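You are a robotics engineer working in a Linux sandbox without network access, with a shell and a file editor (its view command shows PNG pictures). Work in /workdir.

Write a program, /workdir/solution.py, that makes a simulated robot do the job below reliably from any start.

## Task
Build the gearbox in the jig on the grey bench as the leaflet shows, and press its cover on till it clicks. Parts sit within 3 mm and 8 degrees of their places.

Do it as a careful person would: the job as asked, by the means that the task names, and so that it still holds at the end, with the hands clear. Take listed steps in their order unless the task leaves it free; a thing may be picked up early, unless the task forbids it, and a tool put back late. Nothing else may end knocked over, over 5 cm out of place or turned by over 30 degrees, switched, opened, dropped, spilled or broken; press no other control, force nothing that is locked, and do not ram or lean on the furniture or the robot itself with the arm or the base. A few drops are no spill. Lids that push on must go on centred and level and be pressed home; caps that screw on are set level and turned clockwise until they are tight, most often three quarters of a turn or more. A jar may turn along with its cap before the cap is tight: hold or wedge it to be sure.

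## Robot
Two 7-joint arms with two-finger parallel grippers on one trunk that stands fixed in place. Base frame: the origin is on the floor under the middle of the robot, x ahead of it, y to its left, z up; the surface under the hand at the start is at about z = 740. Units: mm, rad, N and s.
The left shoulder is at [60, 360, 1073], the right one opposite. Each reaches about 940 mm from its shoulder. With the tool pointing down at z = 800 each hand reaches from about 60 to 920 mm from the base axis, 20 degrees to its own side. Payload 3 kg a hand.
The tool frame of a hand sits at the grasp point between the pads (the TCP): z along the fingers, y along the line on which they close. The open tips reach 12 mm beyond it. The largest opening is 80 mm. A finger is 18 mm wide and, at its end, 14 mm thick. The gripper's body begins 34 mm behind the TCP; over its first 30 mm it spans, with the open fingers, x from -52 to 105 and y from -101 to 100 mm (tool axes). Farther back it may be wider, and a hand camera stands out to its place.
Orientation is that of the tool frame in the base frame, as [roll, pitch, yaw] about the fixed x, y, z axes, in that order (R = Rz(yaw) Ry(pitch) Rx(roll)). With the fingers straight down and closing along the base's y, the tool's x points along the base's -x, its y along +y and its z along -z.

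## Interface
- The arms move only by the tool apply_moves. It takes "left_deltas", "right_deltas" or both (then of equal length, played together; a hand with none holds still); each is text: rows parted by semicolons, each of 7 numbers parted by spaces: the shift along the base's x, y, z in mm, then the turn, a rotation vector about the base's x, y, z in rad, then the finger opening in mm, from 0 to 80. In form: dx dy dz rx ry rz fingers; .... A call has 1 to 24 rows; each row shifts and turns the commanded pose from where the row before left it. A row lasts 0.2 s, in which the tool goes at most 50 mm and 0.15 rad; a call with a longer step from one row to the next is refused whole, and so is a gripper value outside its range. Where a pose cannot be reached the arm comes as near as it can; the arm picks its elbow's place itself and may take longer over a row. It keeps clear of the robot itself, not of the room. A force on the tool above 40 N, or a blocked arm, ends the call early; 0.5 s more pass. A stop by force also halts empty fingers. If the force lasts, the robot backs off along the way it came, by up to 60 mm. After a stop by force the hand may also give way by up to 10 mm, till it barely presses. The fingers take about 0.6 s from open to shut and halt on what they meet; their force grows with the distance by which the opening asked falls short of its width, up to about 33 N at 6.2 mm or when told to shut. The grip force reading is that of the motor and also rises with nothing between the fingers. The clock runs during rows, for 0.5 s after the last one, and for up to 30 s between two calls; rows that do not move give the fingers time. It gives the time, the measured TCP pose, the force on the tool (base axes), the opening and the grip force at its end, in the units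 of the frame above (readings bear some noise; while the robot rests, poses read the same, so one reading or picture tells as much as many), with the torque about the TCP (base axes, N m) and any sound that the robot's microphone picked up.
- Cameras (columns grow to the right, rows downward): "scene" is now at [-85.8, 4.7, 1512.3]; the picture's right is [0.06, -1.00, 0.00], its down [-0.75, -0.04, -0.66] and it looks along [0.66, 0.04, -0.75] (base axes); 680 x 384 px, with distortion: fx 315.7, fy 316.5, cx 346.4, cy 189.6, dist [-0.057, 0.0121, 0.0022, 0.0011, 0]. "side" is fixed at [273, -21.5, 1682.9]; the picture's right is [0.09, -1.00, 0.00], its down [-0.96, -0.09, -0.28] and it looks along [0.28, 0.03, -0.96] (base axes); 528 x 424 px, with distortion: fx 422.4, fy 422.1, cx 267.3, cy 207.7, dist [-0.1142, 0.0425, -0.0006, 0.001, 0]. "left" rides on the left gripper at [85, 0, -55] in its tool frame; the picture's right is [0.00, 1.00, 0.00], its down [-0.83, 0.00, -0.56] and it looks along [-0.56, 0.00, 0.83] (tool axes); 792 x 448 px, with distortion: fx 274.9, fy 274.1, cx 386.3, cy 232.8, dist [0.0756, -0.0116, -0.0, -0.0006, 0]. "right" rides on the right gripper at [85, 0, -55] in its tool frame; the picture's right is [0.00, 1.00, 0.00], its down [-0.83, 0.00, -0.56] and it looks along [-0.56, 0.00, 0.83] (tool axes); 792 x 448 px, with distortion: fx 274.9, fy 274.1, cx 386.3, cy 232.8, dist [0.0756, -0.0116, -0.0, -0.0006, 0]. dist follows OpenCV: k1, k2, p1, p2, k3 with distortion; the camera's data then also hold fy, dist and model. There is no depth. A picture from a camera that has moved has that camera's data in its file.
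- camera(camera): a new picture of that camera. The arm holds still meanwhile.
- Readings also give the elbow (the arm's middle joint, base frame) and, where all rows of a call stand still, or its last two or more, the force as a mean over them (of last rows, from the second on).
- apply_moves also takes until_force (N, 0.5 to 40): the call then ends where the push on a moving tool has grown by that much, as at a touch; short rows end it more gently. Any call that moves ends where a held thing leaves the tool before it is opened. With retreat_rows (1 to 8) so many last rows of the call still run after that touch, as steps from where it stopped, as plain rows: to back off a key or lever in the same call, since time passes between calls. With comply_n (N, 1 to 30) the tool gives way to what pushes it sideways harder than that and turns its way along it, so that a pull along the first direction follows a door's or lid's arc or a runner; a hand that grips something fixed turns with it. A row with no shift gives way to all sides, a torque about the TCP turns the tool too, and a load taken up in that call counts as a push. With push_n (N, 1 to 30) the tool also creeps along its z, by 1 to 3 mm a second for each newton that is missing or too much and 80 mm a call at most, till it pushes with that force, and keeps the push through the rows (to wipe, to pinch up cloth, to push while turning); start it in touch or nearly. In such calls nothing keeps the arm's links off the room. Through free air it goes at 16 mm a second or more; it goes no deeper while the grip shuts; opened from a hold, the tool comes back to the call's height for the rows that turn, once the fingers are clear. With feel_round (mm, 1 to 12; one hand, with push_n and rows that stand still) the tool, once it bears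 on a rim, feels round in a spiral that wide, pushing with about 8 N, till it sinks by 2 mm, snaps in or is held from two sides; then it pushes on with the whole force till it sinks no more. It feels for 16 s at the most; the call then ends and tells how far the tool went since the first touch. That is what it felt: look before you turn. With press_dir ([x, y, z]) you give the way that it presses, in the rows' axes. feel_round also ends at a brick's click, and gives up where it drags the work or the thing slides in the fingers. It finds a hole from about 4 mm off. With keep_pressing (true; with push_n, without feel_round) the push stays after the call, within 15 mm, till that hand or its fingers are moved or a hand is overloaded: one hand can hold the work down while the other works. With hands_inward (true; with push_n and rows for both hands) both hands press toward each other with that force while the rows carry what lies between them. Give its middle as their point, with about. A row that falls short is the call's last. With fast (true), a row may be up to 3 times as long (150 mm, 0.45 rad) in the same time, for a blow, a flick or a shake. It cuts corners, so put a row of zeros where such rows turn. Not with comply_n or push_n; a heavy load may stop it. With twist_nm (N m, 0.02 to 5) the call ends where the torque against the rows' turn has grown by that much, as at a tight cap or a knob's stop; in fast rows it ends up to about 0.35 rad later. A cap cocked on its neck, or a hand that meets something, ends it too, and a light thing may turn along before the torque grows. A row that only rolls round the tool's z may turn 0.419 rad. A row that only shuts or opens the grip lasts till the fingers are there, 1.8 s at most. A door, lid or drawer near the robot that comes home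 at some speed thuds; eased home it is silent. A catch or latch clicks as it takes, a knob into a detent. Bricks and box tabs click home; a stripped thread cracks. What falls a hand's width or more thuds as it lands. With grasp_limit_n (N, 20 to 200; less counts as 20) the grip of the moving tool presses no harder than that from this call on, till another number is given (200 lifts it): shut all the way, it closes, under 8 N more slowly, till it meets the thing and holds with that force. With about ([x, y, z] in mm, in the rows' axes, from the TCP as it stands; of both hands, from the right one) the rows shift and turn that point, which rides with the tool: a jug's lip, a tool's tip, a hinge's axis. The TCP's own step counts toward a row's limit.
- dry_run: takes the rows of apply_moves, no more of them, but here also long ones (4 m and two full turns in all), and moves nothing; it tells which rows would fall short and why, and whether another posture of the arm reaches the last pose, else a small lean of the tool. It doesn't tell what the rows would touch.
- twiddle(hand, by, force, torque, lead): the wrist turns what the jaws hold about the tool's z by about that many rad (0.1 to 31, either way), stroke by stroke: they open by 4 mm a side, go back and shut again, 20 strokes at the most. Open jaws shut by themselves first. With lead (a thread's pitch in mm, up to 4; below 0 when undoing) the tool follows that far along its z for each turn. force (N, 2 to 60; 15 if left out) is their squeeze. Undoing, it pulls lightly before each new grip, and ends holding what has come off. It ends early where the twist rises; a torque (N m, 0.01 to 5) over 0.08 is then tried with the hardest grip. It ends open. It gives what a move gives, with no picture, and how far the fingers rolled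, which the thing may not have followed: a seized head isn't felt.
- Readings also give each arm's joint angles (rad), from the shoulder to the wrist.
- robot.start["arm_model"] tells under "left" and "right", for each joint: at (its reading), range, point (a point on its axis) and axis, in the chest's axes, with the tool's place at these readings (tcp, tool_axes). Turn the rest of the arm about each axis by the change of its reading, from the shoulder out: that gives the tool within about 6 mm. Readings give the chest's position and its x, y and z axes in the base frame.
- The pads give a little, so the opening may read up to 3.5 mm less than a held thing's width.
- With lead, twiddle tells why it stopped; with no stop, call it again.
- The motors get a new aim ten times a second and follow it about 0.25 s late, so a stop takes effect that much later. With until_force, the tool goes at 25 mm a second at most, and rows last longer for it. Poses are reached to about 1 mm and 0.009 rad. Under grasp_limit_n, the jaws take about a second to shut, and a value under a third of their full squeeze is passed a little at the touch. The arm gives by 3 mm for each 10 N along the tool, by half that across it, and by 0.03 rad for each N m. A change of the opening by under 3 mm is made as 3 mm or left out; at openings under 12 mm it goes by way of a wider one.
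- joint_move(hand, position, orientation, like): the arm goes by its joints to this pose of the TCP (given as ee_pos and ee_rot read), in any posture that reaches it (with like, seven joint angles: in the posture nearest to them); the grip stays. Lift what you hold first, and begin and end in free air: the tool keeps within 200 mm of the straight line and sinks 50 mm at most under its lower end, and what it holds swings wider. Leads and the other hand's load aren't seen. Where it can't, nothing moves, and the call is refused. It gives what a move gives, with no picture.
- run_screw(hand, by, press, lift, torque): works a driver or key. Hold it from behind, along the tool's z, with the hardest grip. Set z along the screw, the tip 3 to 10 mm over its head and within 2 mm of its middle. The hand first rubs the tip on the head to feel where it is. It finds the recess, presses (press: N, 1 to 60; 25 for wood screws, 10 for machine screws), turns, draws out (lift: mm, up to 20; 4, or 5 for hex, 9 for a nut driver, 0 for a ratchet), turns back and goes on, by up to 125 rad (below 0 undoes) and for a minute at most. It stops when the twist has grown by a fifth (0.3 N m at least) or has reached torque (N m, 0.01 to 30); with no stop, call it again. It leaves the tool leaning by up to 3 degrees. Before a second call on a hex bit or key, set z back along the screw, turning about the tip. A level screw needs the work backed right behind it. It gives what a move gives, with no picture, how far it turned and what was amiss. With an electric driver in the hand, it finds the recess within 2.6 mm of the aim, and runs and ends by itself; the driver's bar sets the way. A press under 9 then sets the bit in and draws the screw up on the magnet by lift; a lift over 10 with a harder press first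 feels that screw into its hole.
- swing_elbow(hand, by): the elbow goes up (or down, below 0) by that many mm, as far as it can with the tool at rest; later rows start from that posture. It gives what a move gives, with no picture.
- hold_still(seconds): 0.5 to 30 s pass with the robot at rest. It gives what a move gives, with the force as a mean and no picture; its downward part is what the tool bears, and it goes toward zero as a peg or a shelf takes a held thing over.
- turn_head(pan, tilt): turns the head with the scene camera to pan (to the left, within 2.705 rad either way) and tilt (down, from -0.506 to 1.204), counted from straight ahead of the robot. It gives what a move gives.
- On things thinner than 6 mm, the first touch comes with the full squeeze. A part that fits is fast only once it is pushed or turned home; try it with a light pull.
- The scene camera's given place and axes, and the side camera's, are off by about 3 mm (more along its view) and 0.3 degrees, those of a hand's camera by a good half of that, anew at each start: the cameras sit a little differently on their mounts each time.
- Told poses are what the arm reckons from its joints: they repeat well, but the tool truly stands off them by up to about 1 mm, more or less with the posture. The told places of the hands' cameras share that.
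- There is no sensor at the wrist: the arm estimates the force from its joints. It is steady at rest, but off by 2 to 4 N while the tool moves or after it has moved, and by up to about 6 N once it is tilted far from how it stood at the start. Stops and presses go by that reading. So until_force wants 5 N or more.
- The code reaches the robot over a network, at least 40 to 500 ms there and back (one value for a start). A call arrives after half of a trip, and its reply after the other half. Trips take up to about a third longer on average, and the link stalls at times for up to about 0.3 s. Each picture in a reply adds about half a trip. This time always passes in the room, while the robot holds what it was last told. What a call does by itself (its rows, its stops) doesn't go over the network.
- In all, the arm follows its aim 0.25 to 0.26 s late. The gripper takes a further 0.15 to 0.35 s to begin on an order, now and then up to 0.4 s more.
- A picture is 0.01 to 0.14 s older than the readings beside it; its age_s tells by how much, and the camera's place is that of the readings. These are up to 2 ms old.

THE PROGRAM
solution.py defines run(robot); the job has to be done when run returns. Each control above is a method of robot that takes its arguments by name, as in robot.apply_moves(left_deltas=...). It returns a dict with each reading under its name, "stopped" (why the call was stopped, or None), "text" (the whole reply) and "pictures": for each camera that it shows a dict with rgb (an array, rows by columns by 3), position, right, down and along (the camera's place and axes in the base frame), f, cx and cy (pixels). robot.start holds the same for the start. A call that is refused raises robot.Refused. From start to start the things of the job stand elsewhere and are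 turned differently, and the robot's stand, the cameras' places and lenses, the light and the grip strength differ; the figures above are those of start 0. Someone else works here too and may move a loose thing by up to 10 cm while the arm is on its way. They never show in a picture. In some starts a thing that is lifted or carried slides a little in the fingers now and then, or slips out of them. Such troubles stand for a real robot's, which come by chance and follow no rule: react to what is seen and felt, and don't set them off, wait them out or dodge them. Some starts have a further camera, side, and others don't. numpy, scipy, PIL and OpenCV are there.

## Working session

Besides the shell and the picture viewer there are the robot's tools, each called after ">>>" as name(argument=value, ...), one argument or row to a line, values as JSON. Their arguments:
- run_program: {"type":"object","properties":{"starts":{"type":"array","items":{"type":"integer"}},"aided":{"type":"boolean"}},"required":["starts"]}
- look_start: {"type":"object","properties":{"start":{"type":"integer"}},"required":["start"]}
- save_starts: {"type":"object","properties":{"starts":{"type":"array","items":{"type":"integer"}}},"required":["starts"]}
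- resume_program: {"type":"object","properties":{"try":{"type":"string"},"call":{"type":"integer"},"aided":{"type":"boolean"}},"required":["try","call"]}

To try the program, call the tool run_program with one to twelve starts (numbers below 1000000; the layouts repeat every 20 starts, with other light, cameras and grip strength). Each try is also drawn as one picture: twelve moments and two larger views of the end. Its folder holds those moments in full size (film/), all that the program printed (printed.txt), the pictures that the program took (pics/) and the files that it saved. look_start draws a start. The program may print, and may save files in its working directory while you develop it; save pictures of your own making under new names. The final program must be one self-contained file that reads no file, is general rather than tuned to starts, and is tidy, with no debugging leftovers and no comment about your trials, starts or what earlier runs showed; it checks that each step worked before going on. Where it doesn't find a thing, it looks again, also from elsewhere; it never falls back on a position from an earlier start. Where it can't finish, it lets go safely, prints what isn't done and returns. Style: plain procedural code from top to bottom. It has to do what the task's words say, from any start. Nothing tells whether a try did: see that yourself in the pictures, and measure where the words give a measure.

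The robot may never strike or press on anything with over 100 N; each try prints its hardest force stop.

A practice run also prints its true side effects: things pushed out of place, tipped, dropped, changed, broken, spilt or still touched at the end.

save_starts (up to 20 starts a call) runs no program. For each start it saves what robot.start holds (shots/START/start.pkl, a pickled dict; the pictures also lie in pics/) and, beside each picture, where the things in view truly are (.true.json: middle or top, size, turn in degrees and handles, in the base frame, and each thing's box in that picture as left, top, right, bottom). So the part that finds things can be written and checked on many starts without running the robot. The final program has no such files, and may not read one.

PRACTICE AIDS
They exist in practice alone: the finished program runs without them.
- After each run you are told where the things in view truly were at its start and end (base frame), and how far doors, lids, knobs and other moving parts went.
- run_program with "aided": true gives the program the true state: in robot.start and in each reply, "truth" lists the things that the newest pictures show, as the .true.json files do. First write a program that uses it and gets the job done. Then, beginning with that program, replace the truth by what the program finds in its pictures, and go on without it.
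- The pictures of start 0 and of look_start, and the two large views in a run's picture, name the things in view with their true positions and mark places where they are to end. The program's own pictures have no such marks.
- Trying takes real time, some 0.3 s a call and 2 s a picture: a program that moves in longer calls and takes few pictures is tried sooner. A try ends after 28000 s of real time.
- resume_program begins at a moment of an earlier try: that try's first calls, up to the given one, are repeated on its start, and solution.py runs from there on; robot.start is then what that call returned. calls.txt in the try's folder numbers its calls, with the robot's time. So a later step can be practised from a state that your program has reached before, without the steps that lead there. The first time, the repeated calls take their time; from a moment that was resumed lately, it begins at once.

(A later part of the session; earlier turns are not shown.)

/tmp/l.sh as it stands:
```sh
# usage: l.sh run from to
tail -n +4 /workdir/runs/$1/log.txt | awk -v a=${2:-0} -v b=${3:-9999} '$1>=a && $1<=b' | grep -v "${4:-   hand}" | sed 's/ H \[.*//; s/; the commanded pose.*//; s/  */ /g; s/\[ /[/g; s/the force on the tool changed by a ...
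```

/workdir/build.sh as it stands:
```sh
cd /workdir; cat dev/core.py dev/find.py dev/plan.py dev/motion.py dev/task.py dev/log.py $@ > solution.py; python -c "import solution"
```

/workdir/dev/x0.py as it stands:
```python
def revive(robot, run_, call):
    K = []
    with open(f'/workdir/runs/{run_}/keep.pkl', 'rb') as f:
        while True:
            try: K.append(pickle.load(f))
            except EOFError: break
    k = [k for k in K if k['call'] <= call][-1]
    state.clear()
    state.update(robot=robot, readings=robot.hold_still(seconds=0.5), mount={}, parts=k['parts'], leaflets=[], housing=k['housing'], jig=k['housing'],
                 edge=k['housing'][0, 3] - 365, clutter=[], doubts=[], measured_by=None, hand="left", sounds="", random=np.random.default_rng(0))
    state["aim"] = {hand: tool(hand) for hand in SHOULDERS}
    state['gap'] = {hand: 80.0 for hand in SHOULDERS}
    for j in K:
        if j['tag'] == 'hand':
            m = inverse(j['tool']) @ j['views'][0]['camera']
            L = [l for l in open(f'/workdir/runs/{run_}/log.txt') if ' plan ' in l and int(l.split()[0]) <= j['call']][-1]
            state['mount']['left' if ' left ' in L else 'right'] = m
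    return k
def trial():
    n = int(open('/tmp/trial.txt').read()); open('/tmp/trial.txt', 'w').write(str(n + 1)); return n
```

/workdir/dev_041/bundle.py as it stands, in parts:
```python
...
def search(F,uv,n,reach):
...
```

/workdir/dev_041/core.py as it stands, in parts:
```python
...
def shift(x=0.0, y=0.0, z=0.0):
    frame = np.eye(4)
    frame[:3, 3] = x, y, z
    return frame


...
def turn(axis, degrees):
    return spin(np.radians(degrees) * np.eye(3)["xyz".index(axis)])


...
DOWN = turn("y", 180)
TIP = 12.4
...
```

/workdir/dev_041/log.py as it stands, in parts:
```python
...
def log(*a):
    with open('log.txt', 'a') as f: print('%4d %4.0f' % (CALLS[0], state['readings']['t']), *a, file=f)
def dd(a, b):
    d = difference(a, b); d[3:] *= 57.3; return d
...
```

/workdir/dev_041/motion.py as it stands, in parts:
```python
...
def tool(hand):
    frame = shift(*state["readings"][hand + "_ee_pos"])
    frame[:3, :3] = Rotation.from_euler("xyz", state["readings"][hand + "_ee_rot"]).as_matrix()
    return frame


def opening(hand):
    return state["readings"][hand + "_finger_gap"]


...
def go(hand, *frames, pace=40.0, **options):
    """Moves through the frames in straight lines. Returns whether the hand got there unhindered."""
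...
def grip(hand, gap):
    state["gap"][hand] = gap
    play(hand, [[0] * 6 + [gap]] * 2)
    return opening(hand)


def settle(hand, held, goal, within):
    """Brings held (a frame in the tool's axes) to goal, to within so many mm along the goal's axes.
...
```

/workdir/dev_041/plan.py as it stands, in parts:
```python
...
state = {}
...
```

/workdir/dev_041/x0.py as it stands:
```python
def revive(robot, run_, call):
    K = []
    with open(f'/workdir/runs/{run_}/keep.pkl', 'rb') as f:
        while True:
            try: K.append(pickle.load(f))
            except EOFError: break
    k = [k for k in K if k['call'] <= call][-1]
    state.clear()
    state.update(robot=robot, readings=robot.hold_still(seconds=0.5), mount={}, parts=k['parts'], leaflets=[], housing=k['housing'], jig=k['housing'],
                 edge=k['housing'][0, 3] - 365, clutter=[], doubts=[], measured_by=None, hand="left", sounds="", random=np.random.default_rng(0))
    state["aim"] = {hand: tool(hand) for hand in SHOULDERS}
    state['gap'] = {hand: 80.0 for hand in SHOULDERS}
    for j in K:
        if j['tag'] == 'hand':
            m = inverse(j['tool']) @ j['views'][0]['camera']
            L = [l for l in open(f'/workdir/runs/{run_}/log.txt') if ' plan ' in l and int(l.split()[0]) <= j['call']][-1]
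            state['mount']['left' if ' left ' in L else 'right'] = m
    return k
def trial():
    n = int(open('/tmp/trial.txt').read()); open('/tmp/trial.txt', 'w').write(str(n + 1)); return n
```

>>> resume_program(
  try="042_start67",
  call=171,
)

```text
start 67: the program ran to its end; ended at 287 s after 1 calls; force stops 0; side effects: none; picture: runs/043_start67/film.png
truly, at the start (base frame, mm): pinion motor middle [540.0, 194.0, 748.0], turned 160.0 degrees; yellow crown gear middle [727.0, 16.0, 745.0], turned 161.0 degrees; blue spur gear middle [575.0, 97.0, 760.0], turned -90.0 degrees; green cam gear middle [575.0, 13.0, 760.0], turned -90.0 degrees; white plunger middle [575.0, -260.0, 757.0], turned 90.0 degrees; black lever middle [682.0, -77.0, 747.0], turned -20.0 degrees; labelled cover middle [628.0, -328.0, 744.0], turned -96.0 degrees; open housing middle [615.0, -120.0, 754.0], turned -90.0 degrees; orange fish middle [730.0, -460.0, 759.0], turned -140.0 degrees; pond disc middle [600.0, -505.0, 754.0], turned -90.0 degrees; orange fish middle [730.0, -504.0, 759.0], turned -90.0 degrees; gearbox leaflet middle [892.0, -193.0, 873.0], turned -95.0 degrees; orange fish middle [730.0, -548.0, 759.0], turned -40.0 degrees; purple fish middle [730.0, -592.0, 759.0], turned -115.0 degrees; small parts carton middle [945.0, 430.0, 805.0], turned -94.0 degrees; purple fish middle [730.0, -636.0, 759.0], turned -65.0 degrees
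truly, at the end (base frame, mm): pinion motor middle [616.0, -83.0, 757.0], turned -90.0 degrees; yellow crown gear middle [616.0, -103.0, 758.0], turned -90.0 degrees; blue spur gear middle [576.0, 98.0, 753.0], turned -108.0 degrees; green cam gear middle [575.0, 13.0, 760.0], turned -90.0 degrees; white plunger middle [575.0, -260.0, 757.0], turned 90.0 degrees; black lever middle [682.0, -77.0, 747.0], turned -20.0 degrees; labelled cover middle [628.0, -328.0, 744.0], turned -96.0 degrees; open housing middle [616.0, -120.0, 754.0], turned -90.0 degrees; pond disc middle [600.0, -505.0, 754.0], turned -90.0 degrees; game tub middle [615.0, -719.0, 755.0], turned -90.0 degrees; game motor middle [566.0, -881.0, 748.0], turned -4.0 degrees; gearbox leaflet middle [892.0, -193.0, 873.0], turned -95.0 degrees; purple fish middle [730.0, -592.0, 759.0], turned -115.0 degrees; purple fish middle [730.0, -636.0, 759.0], turned -65.0 degrees; orange fish middle [730.0, -548.0, 759.0], turned -40.0 degrees; purple fish middle [730.0, -680.0, 759.0], turned -15.0 degrees
{'left_ee_pos': [571.1, 93.3, 776.1], 'left_ee_rot': [3.122, 0.002, 1.594], 'left_wrist_force': [-2.2, -1.4, -1.1], 'left_mean force': [-1.97, -1.45, -1.11], 'left_moment': [0.01, -0.18, 0.02], 'left_finger_gap': 0.0, 'left_finger_force': 26.1}
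```

>>> resume_program(
  try="042_start70",
  call=213,
)

```text
start 70: the program ran to its end; ended at 287 s after 1 calls; force stops 0; side effects: none; picture: runs/044_start70/film.png
truly, at the start (base frame, mm): pinion motor middle [597.0, 108.0, 748.0], turned -96.0 degrees; yellow crown gear middle [783.0, 163.0, 745.0], turned 127.0 degrees; blue spur gear middle [675.0, 297.0, 760.0], turned -90.0 degrees; green cam gear middle [675.0, 213.0, 760.0], turned -90.0 degrees; white plunger middle [675.0, -60.0, 757.0], turned 90.0 degrees; black lever middle [699.0, -123.0, 747.0], turned 87.0 degrees; labelled cover middle [737.0, -106.0, 744.0], turned -83.0 degrees; pond disc middle [700.0, -305.0, 754.0], turned -90.0 degrees; orange fish middle [830.0, -260.0, 759.0], turned -140.0 degrees; orange fish middle [830.0, -304.0, 759.0], turned -90.0 degrees; orange fish middle [830.0, -348.0, 759.0], turned -40.0 degrees; purple fish middle [830.0, -392.0, 759.0], turned -115.0 degrees; open housing middle [715.0, 80.0, 754.0], turned -90.0 degrees; purple fish middle [830.0, -436.0, 759.0], turned -65.0 degrees; game tub middle [715.0, -519.0, 755.0], turned -90.0 degrees; purple fish middle [830.0, -480.0, 759.0], turned -15.0 degrees
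truly, at the end (base frame, mm): pinion motor middle [715.0, 117.0, 757.0], turned -90.0 degrees; yellow crown gear middle [715.0, 98.0, 758.0], turned -90.0 degrees; blue spur gear middle [680.0, 297.0, 754.0], turned -90.0 degrees; green cam gear middle [675.0, 213.0, 760.0], turned -90.0 degrees; white plunger middle [675.0, -60.0, 757.0], turned 90.0 degrees; black lever middle [699.0, -123.0, 747.0], turned 87.0 degrees; labelled cover middle [737.0, -106.0, 744.0], turned -83.0 degrees; open housing middle [715.0, 81.0, 754.0], turned -90.0 degrees; gearbox leaflet middle [929.0, 132.0, 873.0], turned -86.0 degrees; game motor middle [666.0, -680.0, 748.0], turned -4.0 degrees; game tub middle [715.0, -519.0, 755.0], turned -90.0 degrees
{'left_ee_pos': [671.4, 292.8, 776.4], 'left_ee_rot': [3.119, 0.0, 1.574], 'left_wrist_force': [0.6, 1.1, -1.4], 'left_mean force': [0.51, 1.02, -1.34], 'left_moment': [0.02, 0.07, -0.01], 'left_finger_gap': 0.0, 'left_finger_force': 24.6}
```

```bash
cd /workdir; echo 0 > /tmp/trial.txt; cat > dev/x.py <<'E'
def run(robot):
    k = revive(robot, *[('042_start67', 165), ('042_start70', 200)][trial()]); hand = 'left'; name = 'spur gear'
    state['gap'][hand] = 8.3
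    F = k['parts'][name]
    take = lambda h: F @ shift(y=-3.55) @ shift(4.5, 0, h + TIP) @ turn('z', 0) @ DOWN
    if (take(0)[:3, 1] @ tool(hand)[:3, 1]) < 0:
        take = lambda h: F @ shift(y=-3.55) @ shift(4.5, 0, h + TIP) @ turn('z', 180) @ DOWN
    print(dd(take(3.2), tool(hand)))
    for _ in range(2):
        go(hand, take(5)); go(hand, take(-0.5), until_force=5, pace=1.5)
        print('touch', dd(take(0), tool(hand)), state['readings']['left_wrist_force'])
    for h in (2.2, 2.5, 2.8, 3.1, 3.4, 3.7):
        settle(hand, np.eye(4), take(h), (0.45, 0.25, 0.12))
        e = dd(take(0), tool(hand)); grip(hand, 0)
        print(h, e, opening(hand), state['readings']['left_wrist_force'], dd(take(0), tool(hand)))
        grip(hand, 8.3)
E
sh build.sh dev/x0.py dev/x.py
```

```text
(no output)
```

>>> resume_program(
  try="042_start67",
  call=165,
)

```text
start 67: the program ran to its end; ended at 348 s after 51 calls; force stops 0; side effects: none; picture: runs/045_start67/film.png
truly, at the start (base frame, mm): pinion motor middle [540.0, 194.0, 748.0], turned 160.0 degrees; yellow crown gear middle [727.0, 16.0, 745.0], turned 161.0 degrees; blue spur gear middle [575.0, 97.0, 760.0], turned -90.0 degrees; green cam gear middle [575.0, 13.0, 760.0], turned -90.0 degrees; white plunger middle [575.0, -260.0, 757.0], turned 90.0 degrees; black lever middle [682.0, -77.0, 747.0], turned -20.0 degrees; labelled cover middle [628.0, -328.0, 744.0], turned -96.0 degrees; open housing middle [615.0, -120.0, 754.0], turned -90.0 degrees; orange fish middle [730.0, -460.0, 759.0], turned -140.0 degrees; pond disc middle [600.0, -505.0, 754.0], turned -90.0 degrees; orange fish middle [730.0, -504.0, 759.0], turned -90.0 degrees; gearbox leaflet middle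 [892.0, -193.0, 873.0], turned -95.0 degrees; orange fish middle [730.0, -548.0, 759.0], turned -40.0 degrees; purple fish middle [730.0, -592.0, 759.0], turned -115.0 degrees; small parts carton middle [945.0, 430.0, 805.0], turned -94.0 degrees; purple fish middle [730.0, -636.0, 759.0], turned -65.0 degrees
truly, at the end (base frame, mm): pinion motor middle [616.0, -83.0, 757.0], turned -90.0 degrees; yellow crown gear middle [616.0, -103.0, 758.0], turned -90.0 degrees; blue spur gear middle [575.0, 98.0, 751.0], turned -124.0 degrees; green cam gear middle [575.0, 13.0, 760.0], turned -90.0 degrees; white plunger middle [575.0, -260.0, 757.0], turned 90.0 degrees; black lever middle [682.0, -77.0, 747.0], turned -20.0 degrees; labelled cover middle [628.0, -328.0, 744.0], turned -96.0 degrees; open housing middle [616.0, -120.0, 754.0], turned -90.0 degrees; pond disc middle [600.0, -505.0, 754.0], turned -90.0 degrees; game tub middle [615.0, -719.0, 755.0], turned -90.0 degrees; game motor middle [566.0, -881.0, 748.0], turned -4.0 degrees; gearbox leaflet middle [892.0, -193.0, 873.0], turned -95.0 degrees; purple fish middle [730.0, -592.0, 759.0], turned -115.0 degrees; purple fish middle [730.0, -636.0, 759.0], turned -65.0 degrees; orange fish middle [730.0, -548.0, 759.0], turned -40.0 degrees; purple fish middle [730.0, -680.0, 759.0], turned -15.0 degrees
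[  0.1  -0.6 -16.6   0.   -0.1   0.1]
touch [ 0.4  0.1 -1.5  0.  -0.1  0.1] [-1.9, -2.8, -1.6]
touch [ 0.2  0.6 -1.4  0.1 -0.1  0. ] [0.3, -2.7, -0.9]
2.2 [ 0.  -0.2 -2.4  0.  -0.1 -0.1] 1.0 [-0.6, 0.2, -0.6] [ 0.1 -0.1 -1.7  0.  -0.1 -0.1]
2.5 [-0.2  0.  -2.7  0.  -0.1  0.3] 1.0 [0.7, -0.8, -0.1] [-0.2  0.  -2.9  0.  -0.1  0.3]
2.8 [-0.4 -0.1 -2.7 -0.5  0.3 -0.1] 1.0 [-0.2, -1.1, -0.4] [-0.4 -0.2 -2.9 -0.5  0.3 -0.1]
3.1 [-0.3  0.  -3.   0.  -0.1  0.3] 1.0 [-1.0, -1.6, -1.0] [-0.3  0.  -3.2  0.  -0.1  0.3]
3.4 [ 0.1  0.1 -3.2  0.4  0.3 -0.2] 1.0 [0.8, -2.8, 0.0] [ 0.1 -0.3 -3.4 -0.   0.2 -0.2]
3.7 [ 0.1 -0.1 -3.8 -0.1  0.2 -0.2] 0.0 [1.5, -2.3, -1.1] [ 0.  -0.1 -3.8 -0.1  0.2 -0.2]
```

>>> resume_program(
  try="042_start70",
  call=200,
)

```text
start 70: the program ran to its end; ended at 346 s after 67 calls; force stops 0; side effects: none; picture: runs/046_start70/film.png
truly, at the start (base frame, mm): pinion motor middle [597.0, 108.0, 748.0], turned -96.0 degrees; yellow crown gear middle [783.0, 163.0, 745.0], turned 127.0 degrees; blue spur gear middle [675.0, 297.0, 760.0], turned -90.0 degrees; green cam gear middle [675.0, 213.0, 760.0], turned -90.0 degrees; white plunger middle [675.0, -60.0, 757.0], turned 90.0 degrees; black lever middle [699.0, -123.0, 747.0], turned 87.0 degrees; labelled cover middle [737.0, -106.0, 744.0], turned -83.0 degrees; pond disc middle [700.0, -305.0, 754.0], turned -90.0 degrees; orange fish middle [830.0, -260.0, 759.0], turned -140.0 degrees; orange fish middle [830.0, -304.0, 759.0], turned -90.0 degrees; orange fish middle [830.0, -348.0, 759.0], turned -40.0 degrees; purple fish middle [830.0, -392.0, 759.0], turned -115.0 degrees; open housing middle [715.0, 80.0, 754.0], turned -90.0 degrees; purple fish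 middle [830.0, -436.0, 759.0], turned -65.0 degrees; game tub middle [715.0, -519.0, 755.0], turned -90.0 degrees; purple fish middle [830.0, -480.0, 759.0], turned -15.0 degrees
truly, at the end (base frame, mm): pinion motor middle [715.0, 117.0, 757.0], turned -90.0 degrees; yellow crown gear middle [715.0, 98.0, 758.0], turned -90.0 degrees; blue spur gear middle [674.0, 297.0, 760.0], turned -90.0 degrees; green cam gear middle [675.0, 213.0, 760.0], turned -90.0 degrees; white plunger middle [675.0, -60.0, 757.0], turned 90.0 degrees; black lever middle [699.0, -123.0, 747.0], turned 87.0 degrees; labelled cover middle [737.0, -106.0, 744.0], turned -83.0 degrees; open housing middle [715.0, 81.0, 754.0], turned -90.0 degrees; gearbox leaflet middle [929.0, 132.0, 873.0], turned -86.0 degrees; game motor middle [666.0, -680.0, 748.0], turned -4.0 degrees; game tub middle [715.0, -519.0, 755.0], turned -90.0 degrees
[ -0.5  -0.5 -16.2  -0.   -0.    0. ]
touch [ 0.5  0.  -1.2 -0.  -0.   0. ] [0.3, 1.4, -0.1]
touch [ 0.3  0.3 -1.1 -0.  -0.   0. ] [-0.1, 0.8, -0.7]
2.2 [ 0.4  0.1 -2.3 -0.1 -0.1  0.2] 1.0 [0.6, 0.7, -1.5] [-0.3  0.2 -2.2 -0.2  0.3  0.2]
2.5 [-0.   0.1 -2.4 -0.3  0.2  0.2] 1.0 [0.6, 0.6, -0.5] [-0.  -0.  -2.3 -0.3  0.2  0.2]
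2.8 [ 0.1 -0.  -2.7  0.4 -0.2 -0.4] 1.0 [-0.2, 0.1, 0.1] [ 0.3 -0.1 -2.8  0.4 -0.2 -0.4]
3.1 [ 0.1 -0.2 -3.2 -0.  -0.2  0. ] 1.0 [-0.2, 1.4, -1.3] [ 0.1 -0.3 -3.1 -0.  -0.3  0. ]
3.4 [ 0.4  0.2 -3.2 -0.1  0.2 -0.5] 0.0 [0.1, 0.5, -1.2] [ 0.3  0.3 -3.6 -0.1  0.2 -0.5]
3.7 [-0.1 -0.3 -3.6 -0.  -0.1 -0.2] 1.0 [0.1, 1.3, -1.5] [-0.2 -0.4 -3.7  0.3 -0.1  0.2]
```

```bash
cd /workdir; cat > /tmp/s.py <<'E'
import re,glob,sys,collections
N=collections.Counter(); S=collections.defaultdict(list); M=collections.defaultdict(list)
for f in sorted(sum((glob.glob(f'/workdir/runs/{a}*/log.txt') for a in sys.argv[1:]),[])):
    run=f.split('/')[-2]; run=run[1:3]+'_'+run.split('start')[1]; key=None; hands=0
    for l in open(f):
        m=re.search(r'plan (.*?) (left|right) (seat|RELAY) c\S+ \((\S+),',l)
        if m: key=(m.group(1),m.group(4)); hands=0
        if '   hand' in l:
            hands+=1
            if hands==1: N[key]+=1
        if 'left the tool' in l: S[key].append(run+':'+l.split()[0])
        if '.. take' in l: M[key].append(run+':'+l.split()[0])
for k in sorted(N): print(k,N[k],'slips',S[k],'None',M[k])
E
python /tmp/s.py 029 031 036 040 042; sh /tmp/l.sh 042_start65 380 999 | cut -c1-170
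```

```text
('cam gear', '11.7') 40 slips ['31_43:255', '31_43:280', '31_43:302', '40_56:345'] None ['31_43:257', '31_43:282', '31_43:304']
('cam gear', '12.2') 37 slips ['31_42:313', '31_43:355', '40_40:248', '40_44:292', '40_45:269', '40_45:382', '42_60:283', '42_61:244', '42_62:274', '42_64:303'] None ['31_42:291', '31_42:316', '31_42:342', '31_42:410', '31_43:357', '31_43:412', '31_43:429', '31_43:445', '31_43:461', '31_43:477', '31_43:493', '31_43:509', '31_43:527', '42_60:285']
('cover', '24') 29 slips ['42_62:472'] None ['40_51:473']
('cover', '72.1') 14 slips ['31_49:416', '42_68:474'] None ['29_48:384', '42_66:614']
('crown gear', '13.8') 7 slips [] None []
('crown gear', '2.2') 48 slips ['31_45:119', '36_57:207'] None ['36_54:116', '36_57:158', '36_57:182', '36_59:184', '42_66:190', '42_69:164']
('lever', '13') 4 slips [] None []
('lever', '28.6') 19 slips [] None ['31_46:492', '40_45:517', '40_45:538', '40_45:559', '42_65:539', '42_65:566', '42_65:590', '42_65:615', '42_65:635', '42_65:656', '42_65:679', '42_65:704', '42_65:732', '42_65:753', '42_65:789', '42_65:810']
('lever', '6.4') 32 slips ['36_57:445'] None []
('motor', '20') 57 slips ['29_40:116', '29_41:96', '40_56:69', '42_61:79', '42_65:100'] None ['31_42:62', '40_52:61', '42_66:53']
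('motor', '31') 2 slips [] None []
('plunger', '30') 24 slips [] None []
('plunger', '7.5') 37 slips ['31_45:335', '40_40:287', '40_40:358'] None ['31_45:338', '40_40:360']
('spur gear', '2.3') 45 slips ['29_41:227', '36_56:179', '42_71:171'] None ['29_44:214', '36_56:181', '36_56:263', '42_65:301', '42_67:173', '42_70:215', '42_71:208']
 391 652 look cam gear left ['0.93'] at [502.7 -30.1 744.7] moved [0.6 0.7 -1.4 -10.9 0. 0.6] T[0.3 0.1 0.3] y-92 t16
 393 652 plan cam gear left seat c0.1 (12.2, 18.2) take [503.9 -32.1 759. ] y-89 p0 r-11 put [613.1 -21.3 776.4] y-90 p0 r0 drop 4.0
 416 687 look cam gear left ['1.01'] SEAT [0.6 -0.5 -0.1 -0.1 -0.3 -0.1] T[-0.6 -0.2 -0.1] y-90 t22
 432 708 look plunger left ['1.04'] at [575. -159.9 757.2] moved [-0.1 -1. 0.1 0. -0.1 -0.2] T[-0. -0. -0.2] y90 t0
 434 708 plan plunger left seat c1.2 (7.5, 13.5) take [575. -157.9 769.1] y-90 p0 r0 put [615. -54. 773.6] y-90 p0 r0 drop 7.0
 469 758 look plunger left ['1.00'] SEAT [0.2 0.2 0.3 -0.3 -0.3 -0.2] T[0.2 0.1 -0.8] y90 t0
 478 772 look lever left ['0.20'] at [575.7 48. 750.6] moved [-0.1 -3.6 -0. 23.8 -10.4 2. ] T[5.3 3.9 -6.1] y-103 t90
 478 772 .. look_at ['lever', 'left'] False
 509 864 look lever left ['0.66'] at [580.6 52.8 743.3] moved [0.1 1.2 1.4 -8.9 1.4 -3.8] T[-0.8 -0. 0.1] y-103 t90
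 509 864 .. search ['lever'] True
 516 876 look lever left ['0.75', '0.58'] at [580.4 53.1 743.9] moved [-0.3 -0.5 -0.4 1. 0.6 1.7] T[-0.5 -0.4 -0.3] y-103 t90
 516 876 NO PLAN lever
 521 902 .. nudge ['lever'] True
 528 913 look lever left ['0.31', '0.82', '0.41'] at [577.3 28.9 743.5] moved [10.7 -0.9 -0.2 4.9 27.3 0.6] T[-0.4 0.4 0.1] y-131 t90
 530 913 plan lever left RELAY c89.4 (28.6, 34.6) take [567.1 25.7 753.1] y-15 p0 r0 put [486.3 -27.8 756.6] y24 p2 r-6 drop -11.4
 539 955 .. take ['lever'] None
 549 972 look lever left ['0.85'] at [576.8 31. 742.8] moved [-1.2 0.9 -1.7 3.4 -0.3 -2. ] T[0. -0.6 0.7] y-131 t89
 551 972 plan lever left RELAY c81.1 (28.6, 34.6) take [567.3 27.5 753. ] y164 p-1 r0 put [487.5 -27.9 755.4] y-155 p-5 r3 drop -13.2
 566 997 .. take ['lever'] None
 577 1019 look lever right ['0.60', '0.55'] at [577.2 32.1 742.1] moved [-1. 0.7 -0.5 -4.8 1.7 -3.6] T[-0.2 0.1 0.9] y-132 t90
 579 1019 plan lever right RELAY c88.9 (28.6, 34.6) take [566.9 28.7 753.8] y-17 p1 r1 put [486.2 -29.2 755.3] y24 p0 r0 drop -13.8
 590 1054 .. take ['lever'] None
 600 1071 look lever right ['0.86'] at [576.1 33.9 742.6] moved [-0.6 -0.4 -2. 3.2 -0.7 3.6] T[0.8 -0.7 0.8] y-132 t89
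 602 1071 plan lever right RELAY c88.8 (28.6, 34.6) take [565.7 30.8 753. ] y163 p0 r0 put [483.1 -24.5 755. ] y174 p-2 r3 drop -13.8
 615 1093 .. take ['lever'] None
 625 1111 look lever right ['0.63', '0.59'] at [577. 34.9 742.6] moved [-1.4 0.1 0. -3.8 -4.2 -0.6] T[0.7 -0.4 0.8] y-128 t90
 627 1111 plan lever right RELAY c97.3 (28.6, 34.6) take [566.4 30.9 753.5] y-12 p0 r1 put [485.5 -28.8 755. ] y24 p0 r-3 drop -13.8
 635 1141 .. take ['lever'] None
 645 1158 look lever right ['0.73', '0.68'] at [576. 36.7 742.7] moved [-0.8 -0. -1.8 2.9 0.6 1.1] T[1.7 -0.2 0.7] y-128 t90
 647 1158 plan lever right RELAY c94.0 (28.6, 34.6) take [568. 32.2 755.2] y-12 p12 r1 put [488.6 -27.3 756.9] y24 p14 r-3 drop -13.8
 656 1194 .. take ['lever'] None
 665 1206 look lever right ['0.63', '0.58'] at [577. 38.5 742.5] moved [-2. 0.4 -0.4 -2. -7.7 -1. ] T[0.2 0.4 0.9] y-121 t89
 667 1206 plan lever right RELAY c94.4 (28.6, 34.6) take [567.3 33.3 753.7] y174 p-2 r-1 put [482.6 -24.4 755.5] y174 p-2 r3 drop -13.8
 679 1246 .. take ['lever'] None
 689 1264 look lever right ['0.58', '0.50'] at [576.5 40.2 742. ] moved [-1.1 0.6 -1.2 -2.6 -0.7 -3. ] T[0.7 -0.1 1. ] y-119 t89
 691 1264 plan lever right RELAY c94.1 (28.6, 34.6) take [572. 34.7 755.7] y-4 p23 r0 put [489.9 -26.6 757.4] y24 p20 r-3 drop -13.8
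 704 1300 .. take ['lever'] None
 715 1323 look lever left ['0.77', '0.53', '0.29', '0.21'] at [577.1 40.9 743.2] moved [-0.9 -1.2 0.1 5.5 2.9 4.6] T[0.2 -0. 0.3] y-122 t90
 717 1323 plan lever left RELAY c86.9 (28.6, 34.6) take [567.8 35.9 753.8] y172 p-1 r-1 put [487.1 -28.1 755.4] y-155 p-5 r3 drop -13.8
 732 1376 .. take ['lever'] None
 742 1394 look lever left ['0.67', '0.62'] at [577.4 41.9 743. ] moved [-1. 0.3 -0.3 -4. -2.4 -1.7] T[-0.2 0.1 0.3] y-120 t89
 744 1394 plan lever left RELAY c88.0 (28.6, 34.6) take [567.8 36.6 753.4] y-4 p0 r1 put [486. -28.6 754.5] y24 p0 r-3 drop -13.8
 753 1426 .. take ['lever'] None
 762 1439 look lever left ['0.68', '0.63'] at [577.2 43. 743.3] moved [-0.9 -0.2 -0.7 1.1 -0.9 0.8] T[-0.1 0. 0.1] y-120 t89
 764 1439 plan lever left RELAY c88.0 (28.6, 34.6) take [570. 37.3 755. ] y175 p-10 r-1 put [488.3 -27.5 756.2] y-155 p-11 r3 drop -13.7
 789 1495 .. take ['lever'] None
 799 1513 look lever left ['0.71', '0.66'] at [577.2 44.4 743.3] moved [-1.2 0.1 -0.7 -0.6 0.5 0. ] T[-0. -0.4 0.1] y-120 t90
 801 1513 plan lever left RELAY c89.7 (28.6, 34.6) take [568.1 38.9 754. ] y-4 p2 r1 put [486.5 -28.4 755. ] y24 p2 r-3 drop -13.8
 810 1545 .. take ['lever'] None
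 812 1551 end 2031
```

```bash
cd /workdir; wc -l dev/*.py; cat build.sh; cat dev/core.py
```

```text
    40 dev/bundle.py
    61 dev/bundle2.py
   351 dev/core.py
    34 dev/data.py
    53 dev/dbg.py
    39 dev/e1.py
    18 dev/e2.py
    17 dev/e3.py
    31 dev/e4.py
    18 dev/e5.py
    29 dev/e6.py
    20 dev/e7.py
   185 dev/find.py
    13 dev/fix.py
    30 dev/geo.py
    59 dev/lib0.py
    76 dev/log.py
    18 dev/mont.py
   217 dev/motion.py
   289 dev/plan.py
    92 dev/shape.py
    12 dev/show.py
   350 dev/task.py
    25 dev/tune.py
    33 dev/viz.py
    16 dev/x.py
    20 dev/x0.py
  2146 total
cd /workdir; cat dev/core.py dev/find.py dev/plan.py dev/motion.py dev/task.py dev/log.py $@ > solution.py; python -c "import solution"
from contextlib import suppress
from functools import lru_cache
from itertools import product, takewhile

import cv2
import numpy as np
from scipy import ndimage
from scipy.spatial import ConvexHull
from scipy.spatial.transform import Rotation


# ---------------------------------------------------------------- frames

def shift(x=0.0, y=0.0, z=0.0):
    frame = np.eye(4)
    frame[:3, 3] = x, y, z
    return frame


def spin(vector):
    frame = np.eye(4)
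    frame[:3, :3] = Rotation.from_rotvec(vector).as_matrix()
    return frame


@lru_cache(maxsize=2000)
def turn(axis, degrees):
    return spin(np.radians(degrees) * np.eye(3)["xyz".index(axis)])


def inverse(frame):
    return np.linalg.inv(frame)


def carry(frame, points):
    return np.asarray(points, float) @ frame[:3, :3].T + frame[:3, 3]


def nudged(frame, step):
    """The frame shifted by step[:3] (mm) and turned by step[3:] (rad) in its own axes."""
    return frame @ shift(*step[:3]) @ spin(step[3:])


def difference(frame, other):
    """The step that nudges frame to other."""
    between = inverse(frame) @ other
    return np.r_[between[:3, 3], Rotation.from_matrix(between[:3, :3]).as_rotvec()]


def unit(vectors):
    return vectors / np.maximum(np.linalg.norm(vectors, axis=-1, keepdims=True), 1e-9)


def heading(vector):
    return np.degrees(np.arctan2(vector[1], vector[0]))


# ---------------------------------------------------------------- shapes

def solid(colour, corners):
    """A convex piece of a model. Pieces without a colour only hide what is behind them."""
    hull = ConvexHull(corners)
    return {"colour": colour, "corners": corners[np.sort(hull.vertices)], "planes": np.unique(hull.equations.round(6), axis=0)}


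def block(colour, xs, ys, zs):
    return solid(colour, np.array([[x, y, z] for x in xs for y in ys for z in zs], float))


def rod(colour, axis, ends, radius, flat=99.0, sides=20):
    angles = (np.arange(sides) + 0.5) * 2 * np.pi / sides
    corners = np.array([[end, radius * np.cos(a), np.clip(radius * np.sin(a), -flat, flat)]
                        for end in ends for a in angles])
    return solid(colour, corners if axis == "x" else corners[:, [1, 0, 2]])


def gear(colour, *wheels):
    return [rod(colour, "y", ends, radius) for ends, radius in wheels] + [rod("steel", "y", (-10, 10), 0.75, sides=8)]


def placed(model, frame):
    """The model's pieces, moved by frame."""
    back = inverse(frame)
    return [{"colour": piece["colour"], "corners": carry(frame, piece["corners"]), "planes": piece["planes"] @ back}
            for piece in model]


def corners_of(model):
    return np.vstack([piece["corners"] for piece in model])


def lowest(model, frame):
    return carry(frame, corners_of(model))[:, 2].min()


def distances(points, pieces):
    """How far each point lies outside the nearest of the pieces; below 0 it is inside."""
    return np.min([(points @ piece["planes"][:, :3].T + piece["planes"][:, 3]).max(axis=-1) for piece in pieces], axis=0)


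def both_sides(colour, xs, ys, zs):
    return [block(colour, xs, side * np.array(ys), zs) for side in (1, -1)]


MODELS = {
    "motor": [rod("blue", "x", (-14.9, -10.7), 10, 7.5, 32), rod("steel", "x", (-10.7, 9.7), 10, 7.5, 32),
              rod("steel", "x", (12, 16), 2.6, sides=12)],
    "crown gear": gear("yellow", ((4.0, 6.2), 6.9), ((-5.3, 4.0), 3.2)),
    "spur gear": gear("blue", ((-4.7, -2.4), 4.9), ((-7.5, -4.7), 2.4)),
    "cam gear": gear("green", ((-7.6, -5.1), 5.85), ((-5.1, -1.5), 3.1), ((-1.5, 4.6), 4.0)),
    "plunger": [rod("white", "x", (-15, 0), 3.95), block("white", (0, 3.9), (-3.6, 3.6), (-3.7, 3.5)),
                block("white", (3.9, 12), (-3.45, 3.45), (-3.7, -1)), block("white", (12, 14.8), (-3.45, 3.45), (-3.7, 2.7))],
    "lever": [rod("black", "y", (-3.2, 3.2), 3.65), block("black", (-8.5, 18.6), (-1.75, 1.75), (-1.75, 1.75)),
              block("black", (14.3, 18.6), (-1.75, 1.75), (0, 7.9)),
              block("black", (-1.8, 1.8), (-1.75, 1.75), (-9.4, 0))],
    "cover": [block("orange", (-54.9, 17.2), (-12, 12), (0, 8.5)),
              solid("orange", np.array([[x, side * y, z] for x in (10, 54.9) for side in (1, -1)
                                        for y, z in ((9.4, 0), (9.4, 4.6), (7, 8.3), (3.5, 9.4))]))],
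}

# The housing's frame lies in the middle of its rim: x toward the narrow end, z up. The seats and the kit count from it.
SEATS = {"motor": shift(-37.6, 0, -3.2), "crown gear": shift(-17.5, 0, -2.2), "spur gear": shift(-9, 0, -2.2),
         "cam gear": shift(-0.5, 0, -2.2), "plunger": shift(36, 0, -6) @ turn("z", 180),
         "lever": shift(12.6, 5.2, -3), "cover": shift()}
HOUSING = [block("orange", (-54.8, 17.3), (-11.8, 11.8), (-12, 0)), block("orange", (0, 54.8), (-9.2, 9.2), (-12, 0))]
WALLS = (both_sides("orange", (-54.8, 17.4), (10.8, 12), (-12, 0)) + both_sides("orange", (-26, 17), (8.5, 9.5), (-12, 0))
         + both_sides("orange", (17.4, 54.8), (8.1, 9.4), (-12, 0))
         + [block("orange", (-54.8, 17.3), (-12, 12), (-12, -11)), block("orange", (0, 54.8), (-9.4, 9.4), (-12, -11)),
            block("orange", (-54.8, -53.6), (-12, 12), (-12, 0)), block("orange", (53.6, 54.8), (-9.4, 9.4), (-12, 0))])
JIG = ([block("tan", (-77, 77), (-30, 30), (-20, -12))]
       + both_sides("tan", (-63, 18), (12.5, 21), (-12, -4)) + both_sides("tan", (18, 63), (10, 21), (-12, -4))
       + [block("tan", end * np.array((55.5, 63)), (-21, 21), (-12, -4)) for end in (1, -1)]
       + [block("", end * np.array((52, 56)), (-5.5, 5.5), (-12, 0.2)) for end in (1, -1)])
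RACK_SLOTS = np.array([(x, -40, 0) for x in (-217, -175, -133)])
GEAR_RACK = [block("black", (-245, -105), (-60, -20), (-20, -17))] + [
    block("black", (x - 4, x + 4), (y - 0.6, y + 0.6), (-17, 2.1)) for x in RACK_SLOTS[:, 0] for y in (-49, -31)]
HOLDERS = [block("tan", *sides) for sides in (
    ((110, 220), (-60, -20), (-20, -17)), ((128, 152), (-43, -37), (-17, -6.7)), ((178, 189), (-45, -35), (-17, 0)),
    ((195, 201), (-44, -36), (-17, 0)), ((115, 215), (53, 67), (-20, -17)), ((121, 129), (43, 77), (-20, -10)),
    ((201, 209), (43, 77), (-20, -10)))]
KIT = JIG + GEAR_RACK + HOLDERS

# A leaflet's frame lies in the middle of its foot, with x pointing behind it.
LEAFLET = [solid("paper", np.array([[x, y, z] for y in (-210, 210) for x, z in ((0, 5), (131, 264), (193, 5))], float))]
BENCH = 740.0
RIM = BENCH + 20


# ---------------------------------------------------------------- cameras

DOWN = turn("y", 180)
TIP = 12.4
MOUNT = shift(85, 0, -55) @ turn("y", -34.2) @ turn("z", 90)

# Straight edges of a finger's black pad as its hand's camera sees them; y counts from the pad's face.
PAD_EDGES = [((8.9, 8.0, 9.33), (8.9, 2.0, 9.33)), ((-7.22, 0.06, 10.85), (-8.78, 0.33, 9.31)),
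             ((-8.76, -0.09, 1.85), (-8.85, 0.04, -4.15)), ((-8.76, 1.25, -5.53), (-8.23, 6.75, -5.95)),
             ((-5.87, 7.92, -6.05), (4.62, 7.89, -6.11)), ((8.87, 9.34, -2.83), (8.75, 9.36, 7.26))]


def project(view, points):
    local = carry(view["from_world"], points)
    depth = np.maximum(local[..., 2], 1.0)
    x, y = local[..., 0] / depth, local[..., 1] / depth
    k1, k2, p1, p2, k3 = view["dist"]
    r2 = np.minimum(x * x + y * y, 4.0)
    k = 1 + r2 * (k1 + r2 * (k2 + r2 * k3))
    return np.stack([view["f"] * (x * k + 2 * p1 * x * y + p2 * (r2 + 2 * x * x)) + view["cx"],
                     view["fy"] * (y * k + p1 * (r2 + 2 * y * y) + 2 * p2 * x * y) + view["cy"]], -1)


def in_picture(view, pixels, margin=3):
    rows, columns = view["rgb"].shape[:2]
    return np.all((pixels >= margin) & (pixels < [columns - margin, rows - margin]), axis=-1)


def sample(image, pixels):
    pixels = pixels.astype(np.float32)
    return cv2.remap(image, pixels[..., 0], pixels[..., 1], cv2.INTER_CUBIC)


def fingers(gap):
    return (both_sides("", (-9.3, 9.3), (gap / 2 - 0.2, gap / 2 + 14), (-6.3, 11.4))
            + both_sides("", (-11, 11), (gap / 2 + 4, gap / 2 + 28), (-34, -6.3)))


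def make_view(picture, camera, blockers=()):
    view = {key: picture[key] for key in ("rgb", "f", "fy", "cx", "cy", "dist")}
    view.update(camera=camera, from_world=inverse(camera), blockers=list(blockers), maps={})
    return view


COLOUR_WEIGHTS = {"blue": (-1, 0, 1), "green": (-0.5, 1, -0.5), "yellow": (0.5, 0.5, -1), "orange": (1, -1, 0),
                  "black": (-1 / 3, -1 / 3, -1 / 3), "white": (0, 0, 1), "steel": (1 / 3, 1 / 3, 1 / 3),
                  "paper": (1 / 3, 1 / 3, 1 / 3), "tan": (0.5, 0.5, -1), "not blue": (1, 0, -1)}


def colour_map(view, colour):
    """A picture that is brighter on things of this colour than around them."""
    if colour not in view["maps"]:
        rgb = view["rgb"].astype(np.float32)
        if colour in ("not orange", "not tan"):
            red, other = rgb[..., 0], rgb[..., 1 if colour == "not orange" else 2]
            view["maps"][colour] = 450 * (other - red) / (red + other + 200)
        else:
            view["maps"][colour] = rgb @ np.array(COLOUR_WEIGHTS[colour], np.float32)
    return view["maps"][colour]


def contrast(inner, outer):
    """The colour map that best tells a thing from what lies behind it."""
    if outer == "orange" or (inner, outer) in (("steel", "blue"), ("white", "tan")):
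        return "not " + outer
    return inner


def find_edges(image, pixels, normals, reach, rises_too=False):
    """Where the image drops most along each normal: the offsets in pixels, and the drops."""
    steps = np.arange(-reach - 1.5, reach + 1.6, 0.5)
    line = pixels[:, None] + steps[None, :, None] * normals[:, None]
    across = normals[:, None, ::-1] * [-1, 1]
    profile = sum(sample(image, line + k * across) for k in (-1, 0, 1)) / 3
    drop = (profile[:, :-4] + profile[:, 1:-3] - profile[:, 3:-1] - profile[:, 4:]) / 2
    drop = np.abs(drop) if rises_too else drop
    steps = steps[2:-2]
    best = np.argmax((drop * np.exp(-0.5 * (steps / (1.2 * reach)) ** 2))[:, 1:-1], axis=1) + 1
    before, peak, after = (drop[np.arange(len(pixels)), best + k] for k in (-1, 0, 1))
    fine = np.clip(0.5 * (before - after) / np.minimum(before - 2 * peak + after, -1e-6), -1, 1)
    return steps[best] + 0.5 * fine, peak


def first_hits(pieces, origin, rays):
    """The index of the piece that each ray meets first, or -1."""
    nearest, which = np.full(len(rays), np.inf), np.full(len(rays), -1)
    for index, piece in enumerate(pieces):
        planes = piece["planes"]
        slope = rays @ planes[:, :3].T
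        reach = -(planes[:, :3] @ origin + planes[:, 3]) / np.where(np.abs(slope) < 1e-12, 1e-12, slope)
        enter = np.where(slope < 0, reach, -np.inf).max(axis=1)
        hit = (enter < np.where(slope >= 0, reach, np.inf).min(axis=1)) & (enter > 0) & (enter < nearest)
        nearest[hit], which[hit] = enter[hit], index
    return which


def outline(model, frame, view, around, spacing):
    """Points along the model's visible outline: places, normals in the picture, colours inside and outside."""
    pieces = placed(model, frame) + view["blockers"] + list(around)
    eye = view["camera"][:3, 3]
    starts, ends, owners = [], [], []
    for index, piece in enumerate(pieces[:len(model)]):
        if piece["colour"]:
            ring = cv2.convexHull(project(view, piece["corners"]).astype(np.float32), returnPoints=False).ravel()
            starts.append(piece["corners"][ring])
            ends.append(piece["corners"][np.roll(ring, -1)])
            owners += [index] * len(ring)
    starts, ends, owners = np.vstack(starts), np.vstack(ends), np.array(owners)
    lengths = np.linalg.norm(ends - starts, axis=1)
    marks = np.arange(spacing / 2, lengths.sum(), spacing)
    edge = np.searchsorted(np.cumsum(lengths), marks)
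    along = unit(ends - starts)[edge]
    points = ends[edge] - along * (np.cumsum(lengths)[edge] - marks)[:, None]
    owners = owners[edge]
    middles = np.array([piece["corners"].mean(axis=0) for piece in pieces[:len(model)]])
    outward = unit(np.cross(along, points - eye))
    outward *= np.sign(np.sum(outward * (points - middles[owners]), axis=1))[:, None]
    inside, beside, beyond = first_hits(
        pieces, eye, np.vstack([points + step * outward - eye for step in (-0.05, 0.1, 0.6)])).reshape(3, -1)
    colours = np.array([piece["colour"] for piece in pieces] + [""])
    pixels = project(view, points)
    keep = ((inside == owners) & (colours[beside] != colours[owners]) & (colours[beside] == colours[beyond])
            & in_picture(view, pixels))
    normals = unit(project(view, points + 0.01 * along) - pixels)[:, ::-1] * [-1, 1]
    normals *= np.sign(np.sum(normals * (project(view, points + 0.01 * outward) - pixels), axis=1))[:, None]
    return points[keep], normals[keep], colours[owners][keep], colours[beside][keep]


def edge_misfits(model, frame, view, around, reach, spacing):
    """For each outline point: how far off its edge is seen (px), how sure that is, and how a nudge moves it."""
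    points, normals, inner, outer = outline(model, frame, view, around, spacing)
    pixels = project(view, points)
    misfits, weights = np.zeros(len(points)), np.zeros(len(points))
    for colour, other in set(zip(inner, outer)):
        chosen = (inner == colour) & (outer == other)
        kind = contrast(colour, other)
        misfits[chosen], drops = find_edges(colour_map(view, kind), pixels[chosen], normals[chosen], reach, kind == "steel")
        weights[chosen] = np.clip((drops - 5) / 12, 0, 1)
    local = carry(inverse(frame), points)
    slopes = np.stack([np.sum(normals * (project(view, carry(nudged(frame, step), local)) - pixels), axis=1) / 1e-3
                       for step in 1e-3 * np.eye(6)], axis=1)
    return misfits, weights, slopes


# A picture has to show so many mm of a thing's outline to count in full.
TELLING_OUTLINE = 35


def fit(model, guess, views, leeway, reaches=(6, 4, 2.5, 2, 2), around=(), spacing=0.6, start=None):
    """Lays the model's outline on the edges in the views.

    leeway: how far the frame may differ from the guess along (mm) and about (degrees) its own axes.
    Returns the frame and the share of the outline that lies on edges.
    """
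    stiffness = np.diag(1 / (np.array(leeway, float) * np.r_[1, 1, 1, np.radians([1, 1, 1])]) ** 2)
    frame, share = guess if start is None else start, 0.0
    for reach in reaches:
        misfits, weights, slopes = map(np.concatenate, zip(*[
            edge_misfits(model, frame, view, around, reach, spacing) for view in views]))
        if len(misfits) < 8:
            return frame, 0.0
        drift, step = difference(guess, frame), np.zeros(6)
        for width in (reach, reach / 2, reach / 4):
            trust = weights / (1 + ((misfits - slopes @ step) / width) ** 2)
            step = np.linalg.solve(slopes.T * trust @ slopes + stiffness, slopes.T * trust @ misfits - stiffness @ drift)
        frame = nudged(frame, step)
        on_edges = weights * (np.abs(misfits - slopes @ step) < 1.25)
        share = on_edges.sum() / max(len(on_edges), len(views) * TELLING_OUTLINE / spacing)
    return frame, share


def pad_misfits(picture, mount, gap, reach):
    """How far the pads' edges are seen off their expected places, how sure that is, and how a nudge moves them."""
    view = make_view(picture, mount)
    starts, ends = (np.array(PAD_EDGES)[:, k] + [0, gap / 2, 0] for k in (0, 1))
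    points = np.vstack(np.linspace(starts, ends, 7))
    along = np.tile(ends - starts, (7, 1))
    points, along = np.vstack([points, points * [1, -1, 1]]), np.vstack([-along, along * [1, -1, 1]])
    pixels = project(view, points)
    normals = unit(project(view, points + 0.001 * along) - pixels)[:, ::-1] * [1, -1]
    misfits, drops = find_edges(colour_map(view, "black"), pixels, normals, reach)
    slopes = np.stack([np.sum(normals * (project(make_view(picture, nudged(mount, step)), points) - pixels), axis=1)
                       for step in 1e-3 * np.eye(6)], axis=1) / 1e-3
    return misfits, np.clip((drops - 5) / 15, 0, 1), slopes


def fit_mount(shots):
    """The camera's true place on the hand, from pictures of the fingers at known openings, and how well it fits."""
    stiffness = np.diag(0.1 / np.r_[2, 2, 5, np.radians([0.3, 0.3, 0.3])] ** 2)
    results = []
    for depth in (0, -5, 5):
        mount = MOUNT @ shift(z=depth)
        for reach in (10, 7, 4, 2, 2):
            misfits, weights, slopes = map(np.concatenate, zip(*[
                pad_misfits(picture, mount, gap, reach) for picture, gap in shots]))
            drift, step = difference(MOUNT, mount), np.zeros(6)
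            for width in (reach, reach / 2, reach / 5):
                trust = weights / (1 + ((misfits - slopes @ step) / width) ** 2)
                step = np.linalg.solve(slopes.T * trust @ slopes + stiffness,
                                       slopes.T * trust @ misfits - stiffness @ drift)
            mount = nudged(mount, step)
        results.append((mount, np.mean(weights * (np.abs(misfits) < 0.6))))
    return max(results, key=lambda result: result[1])
```

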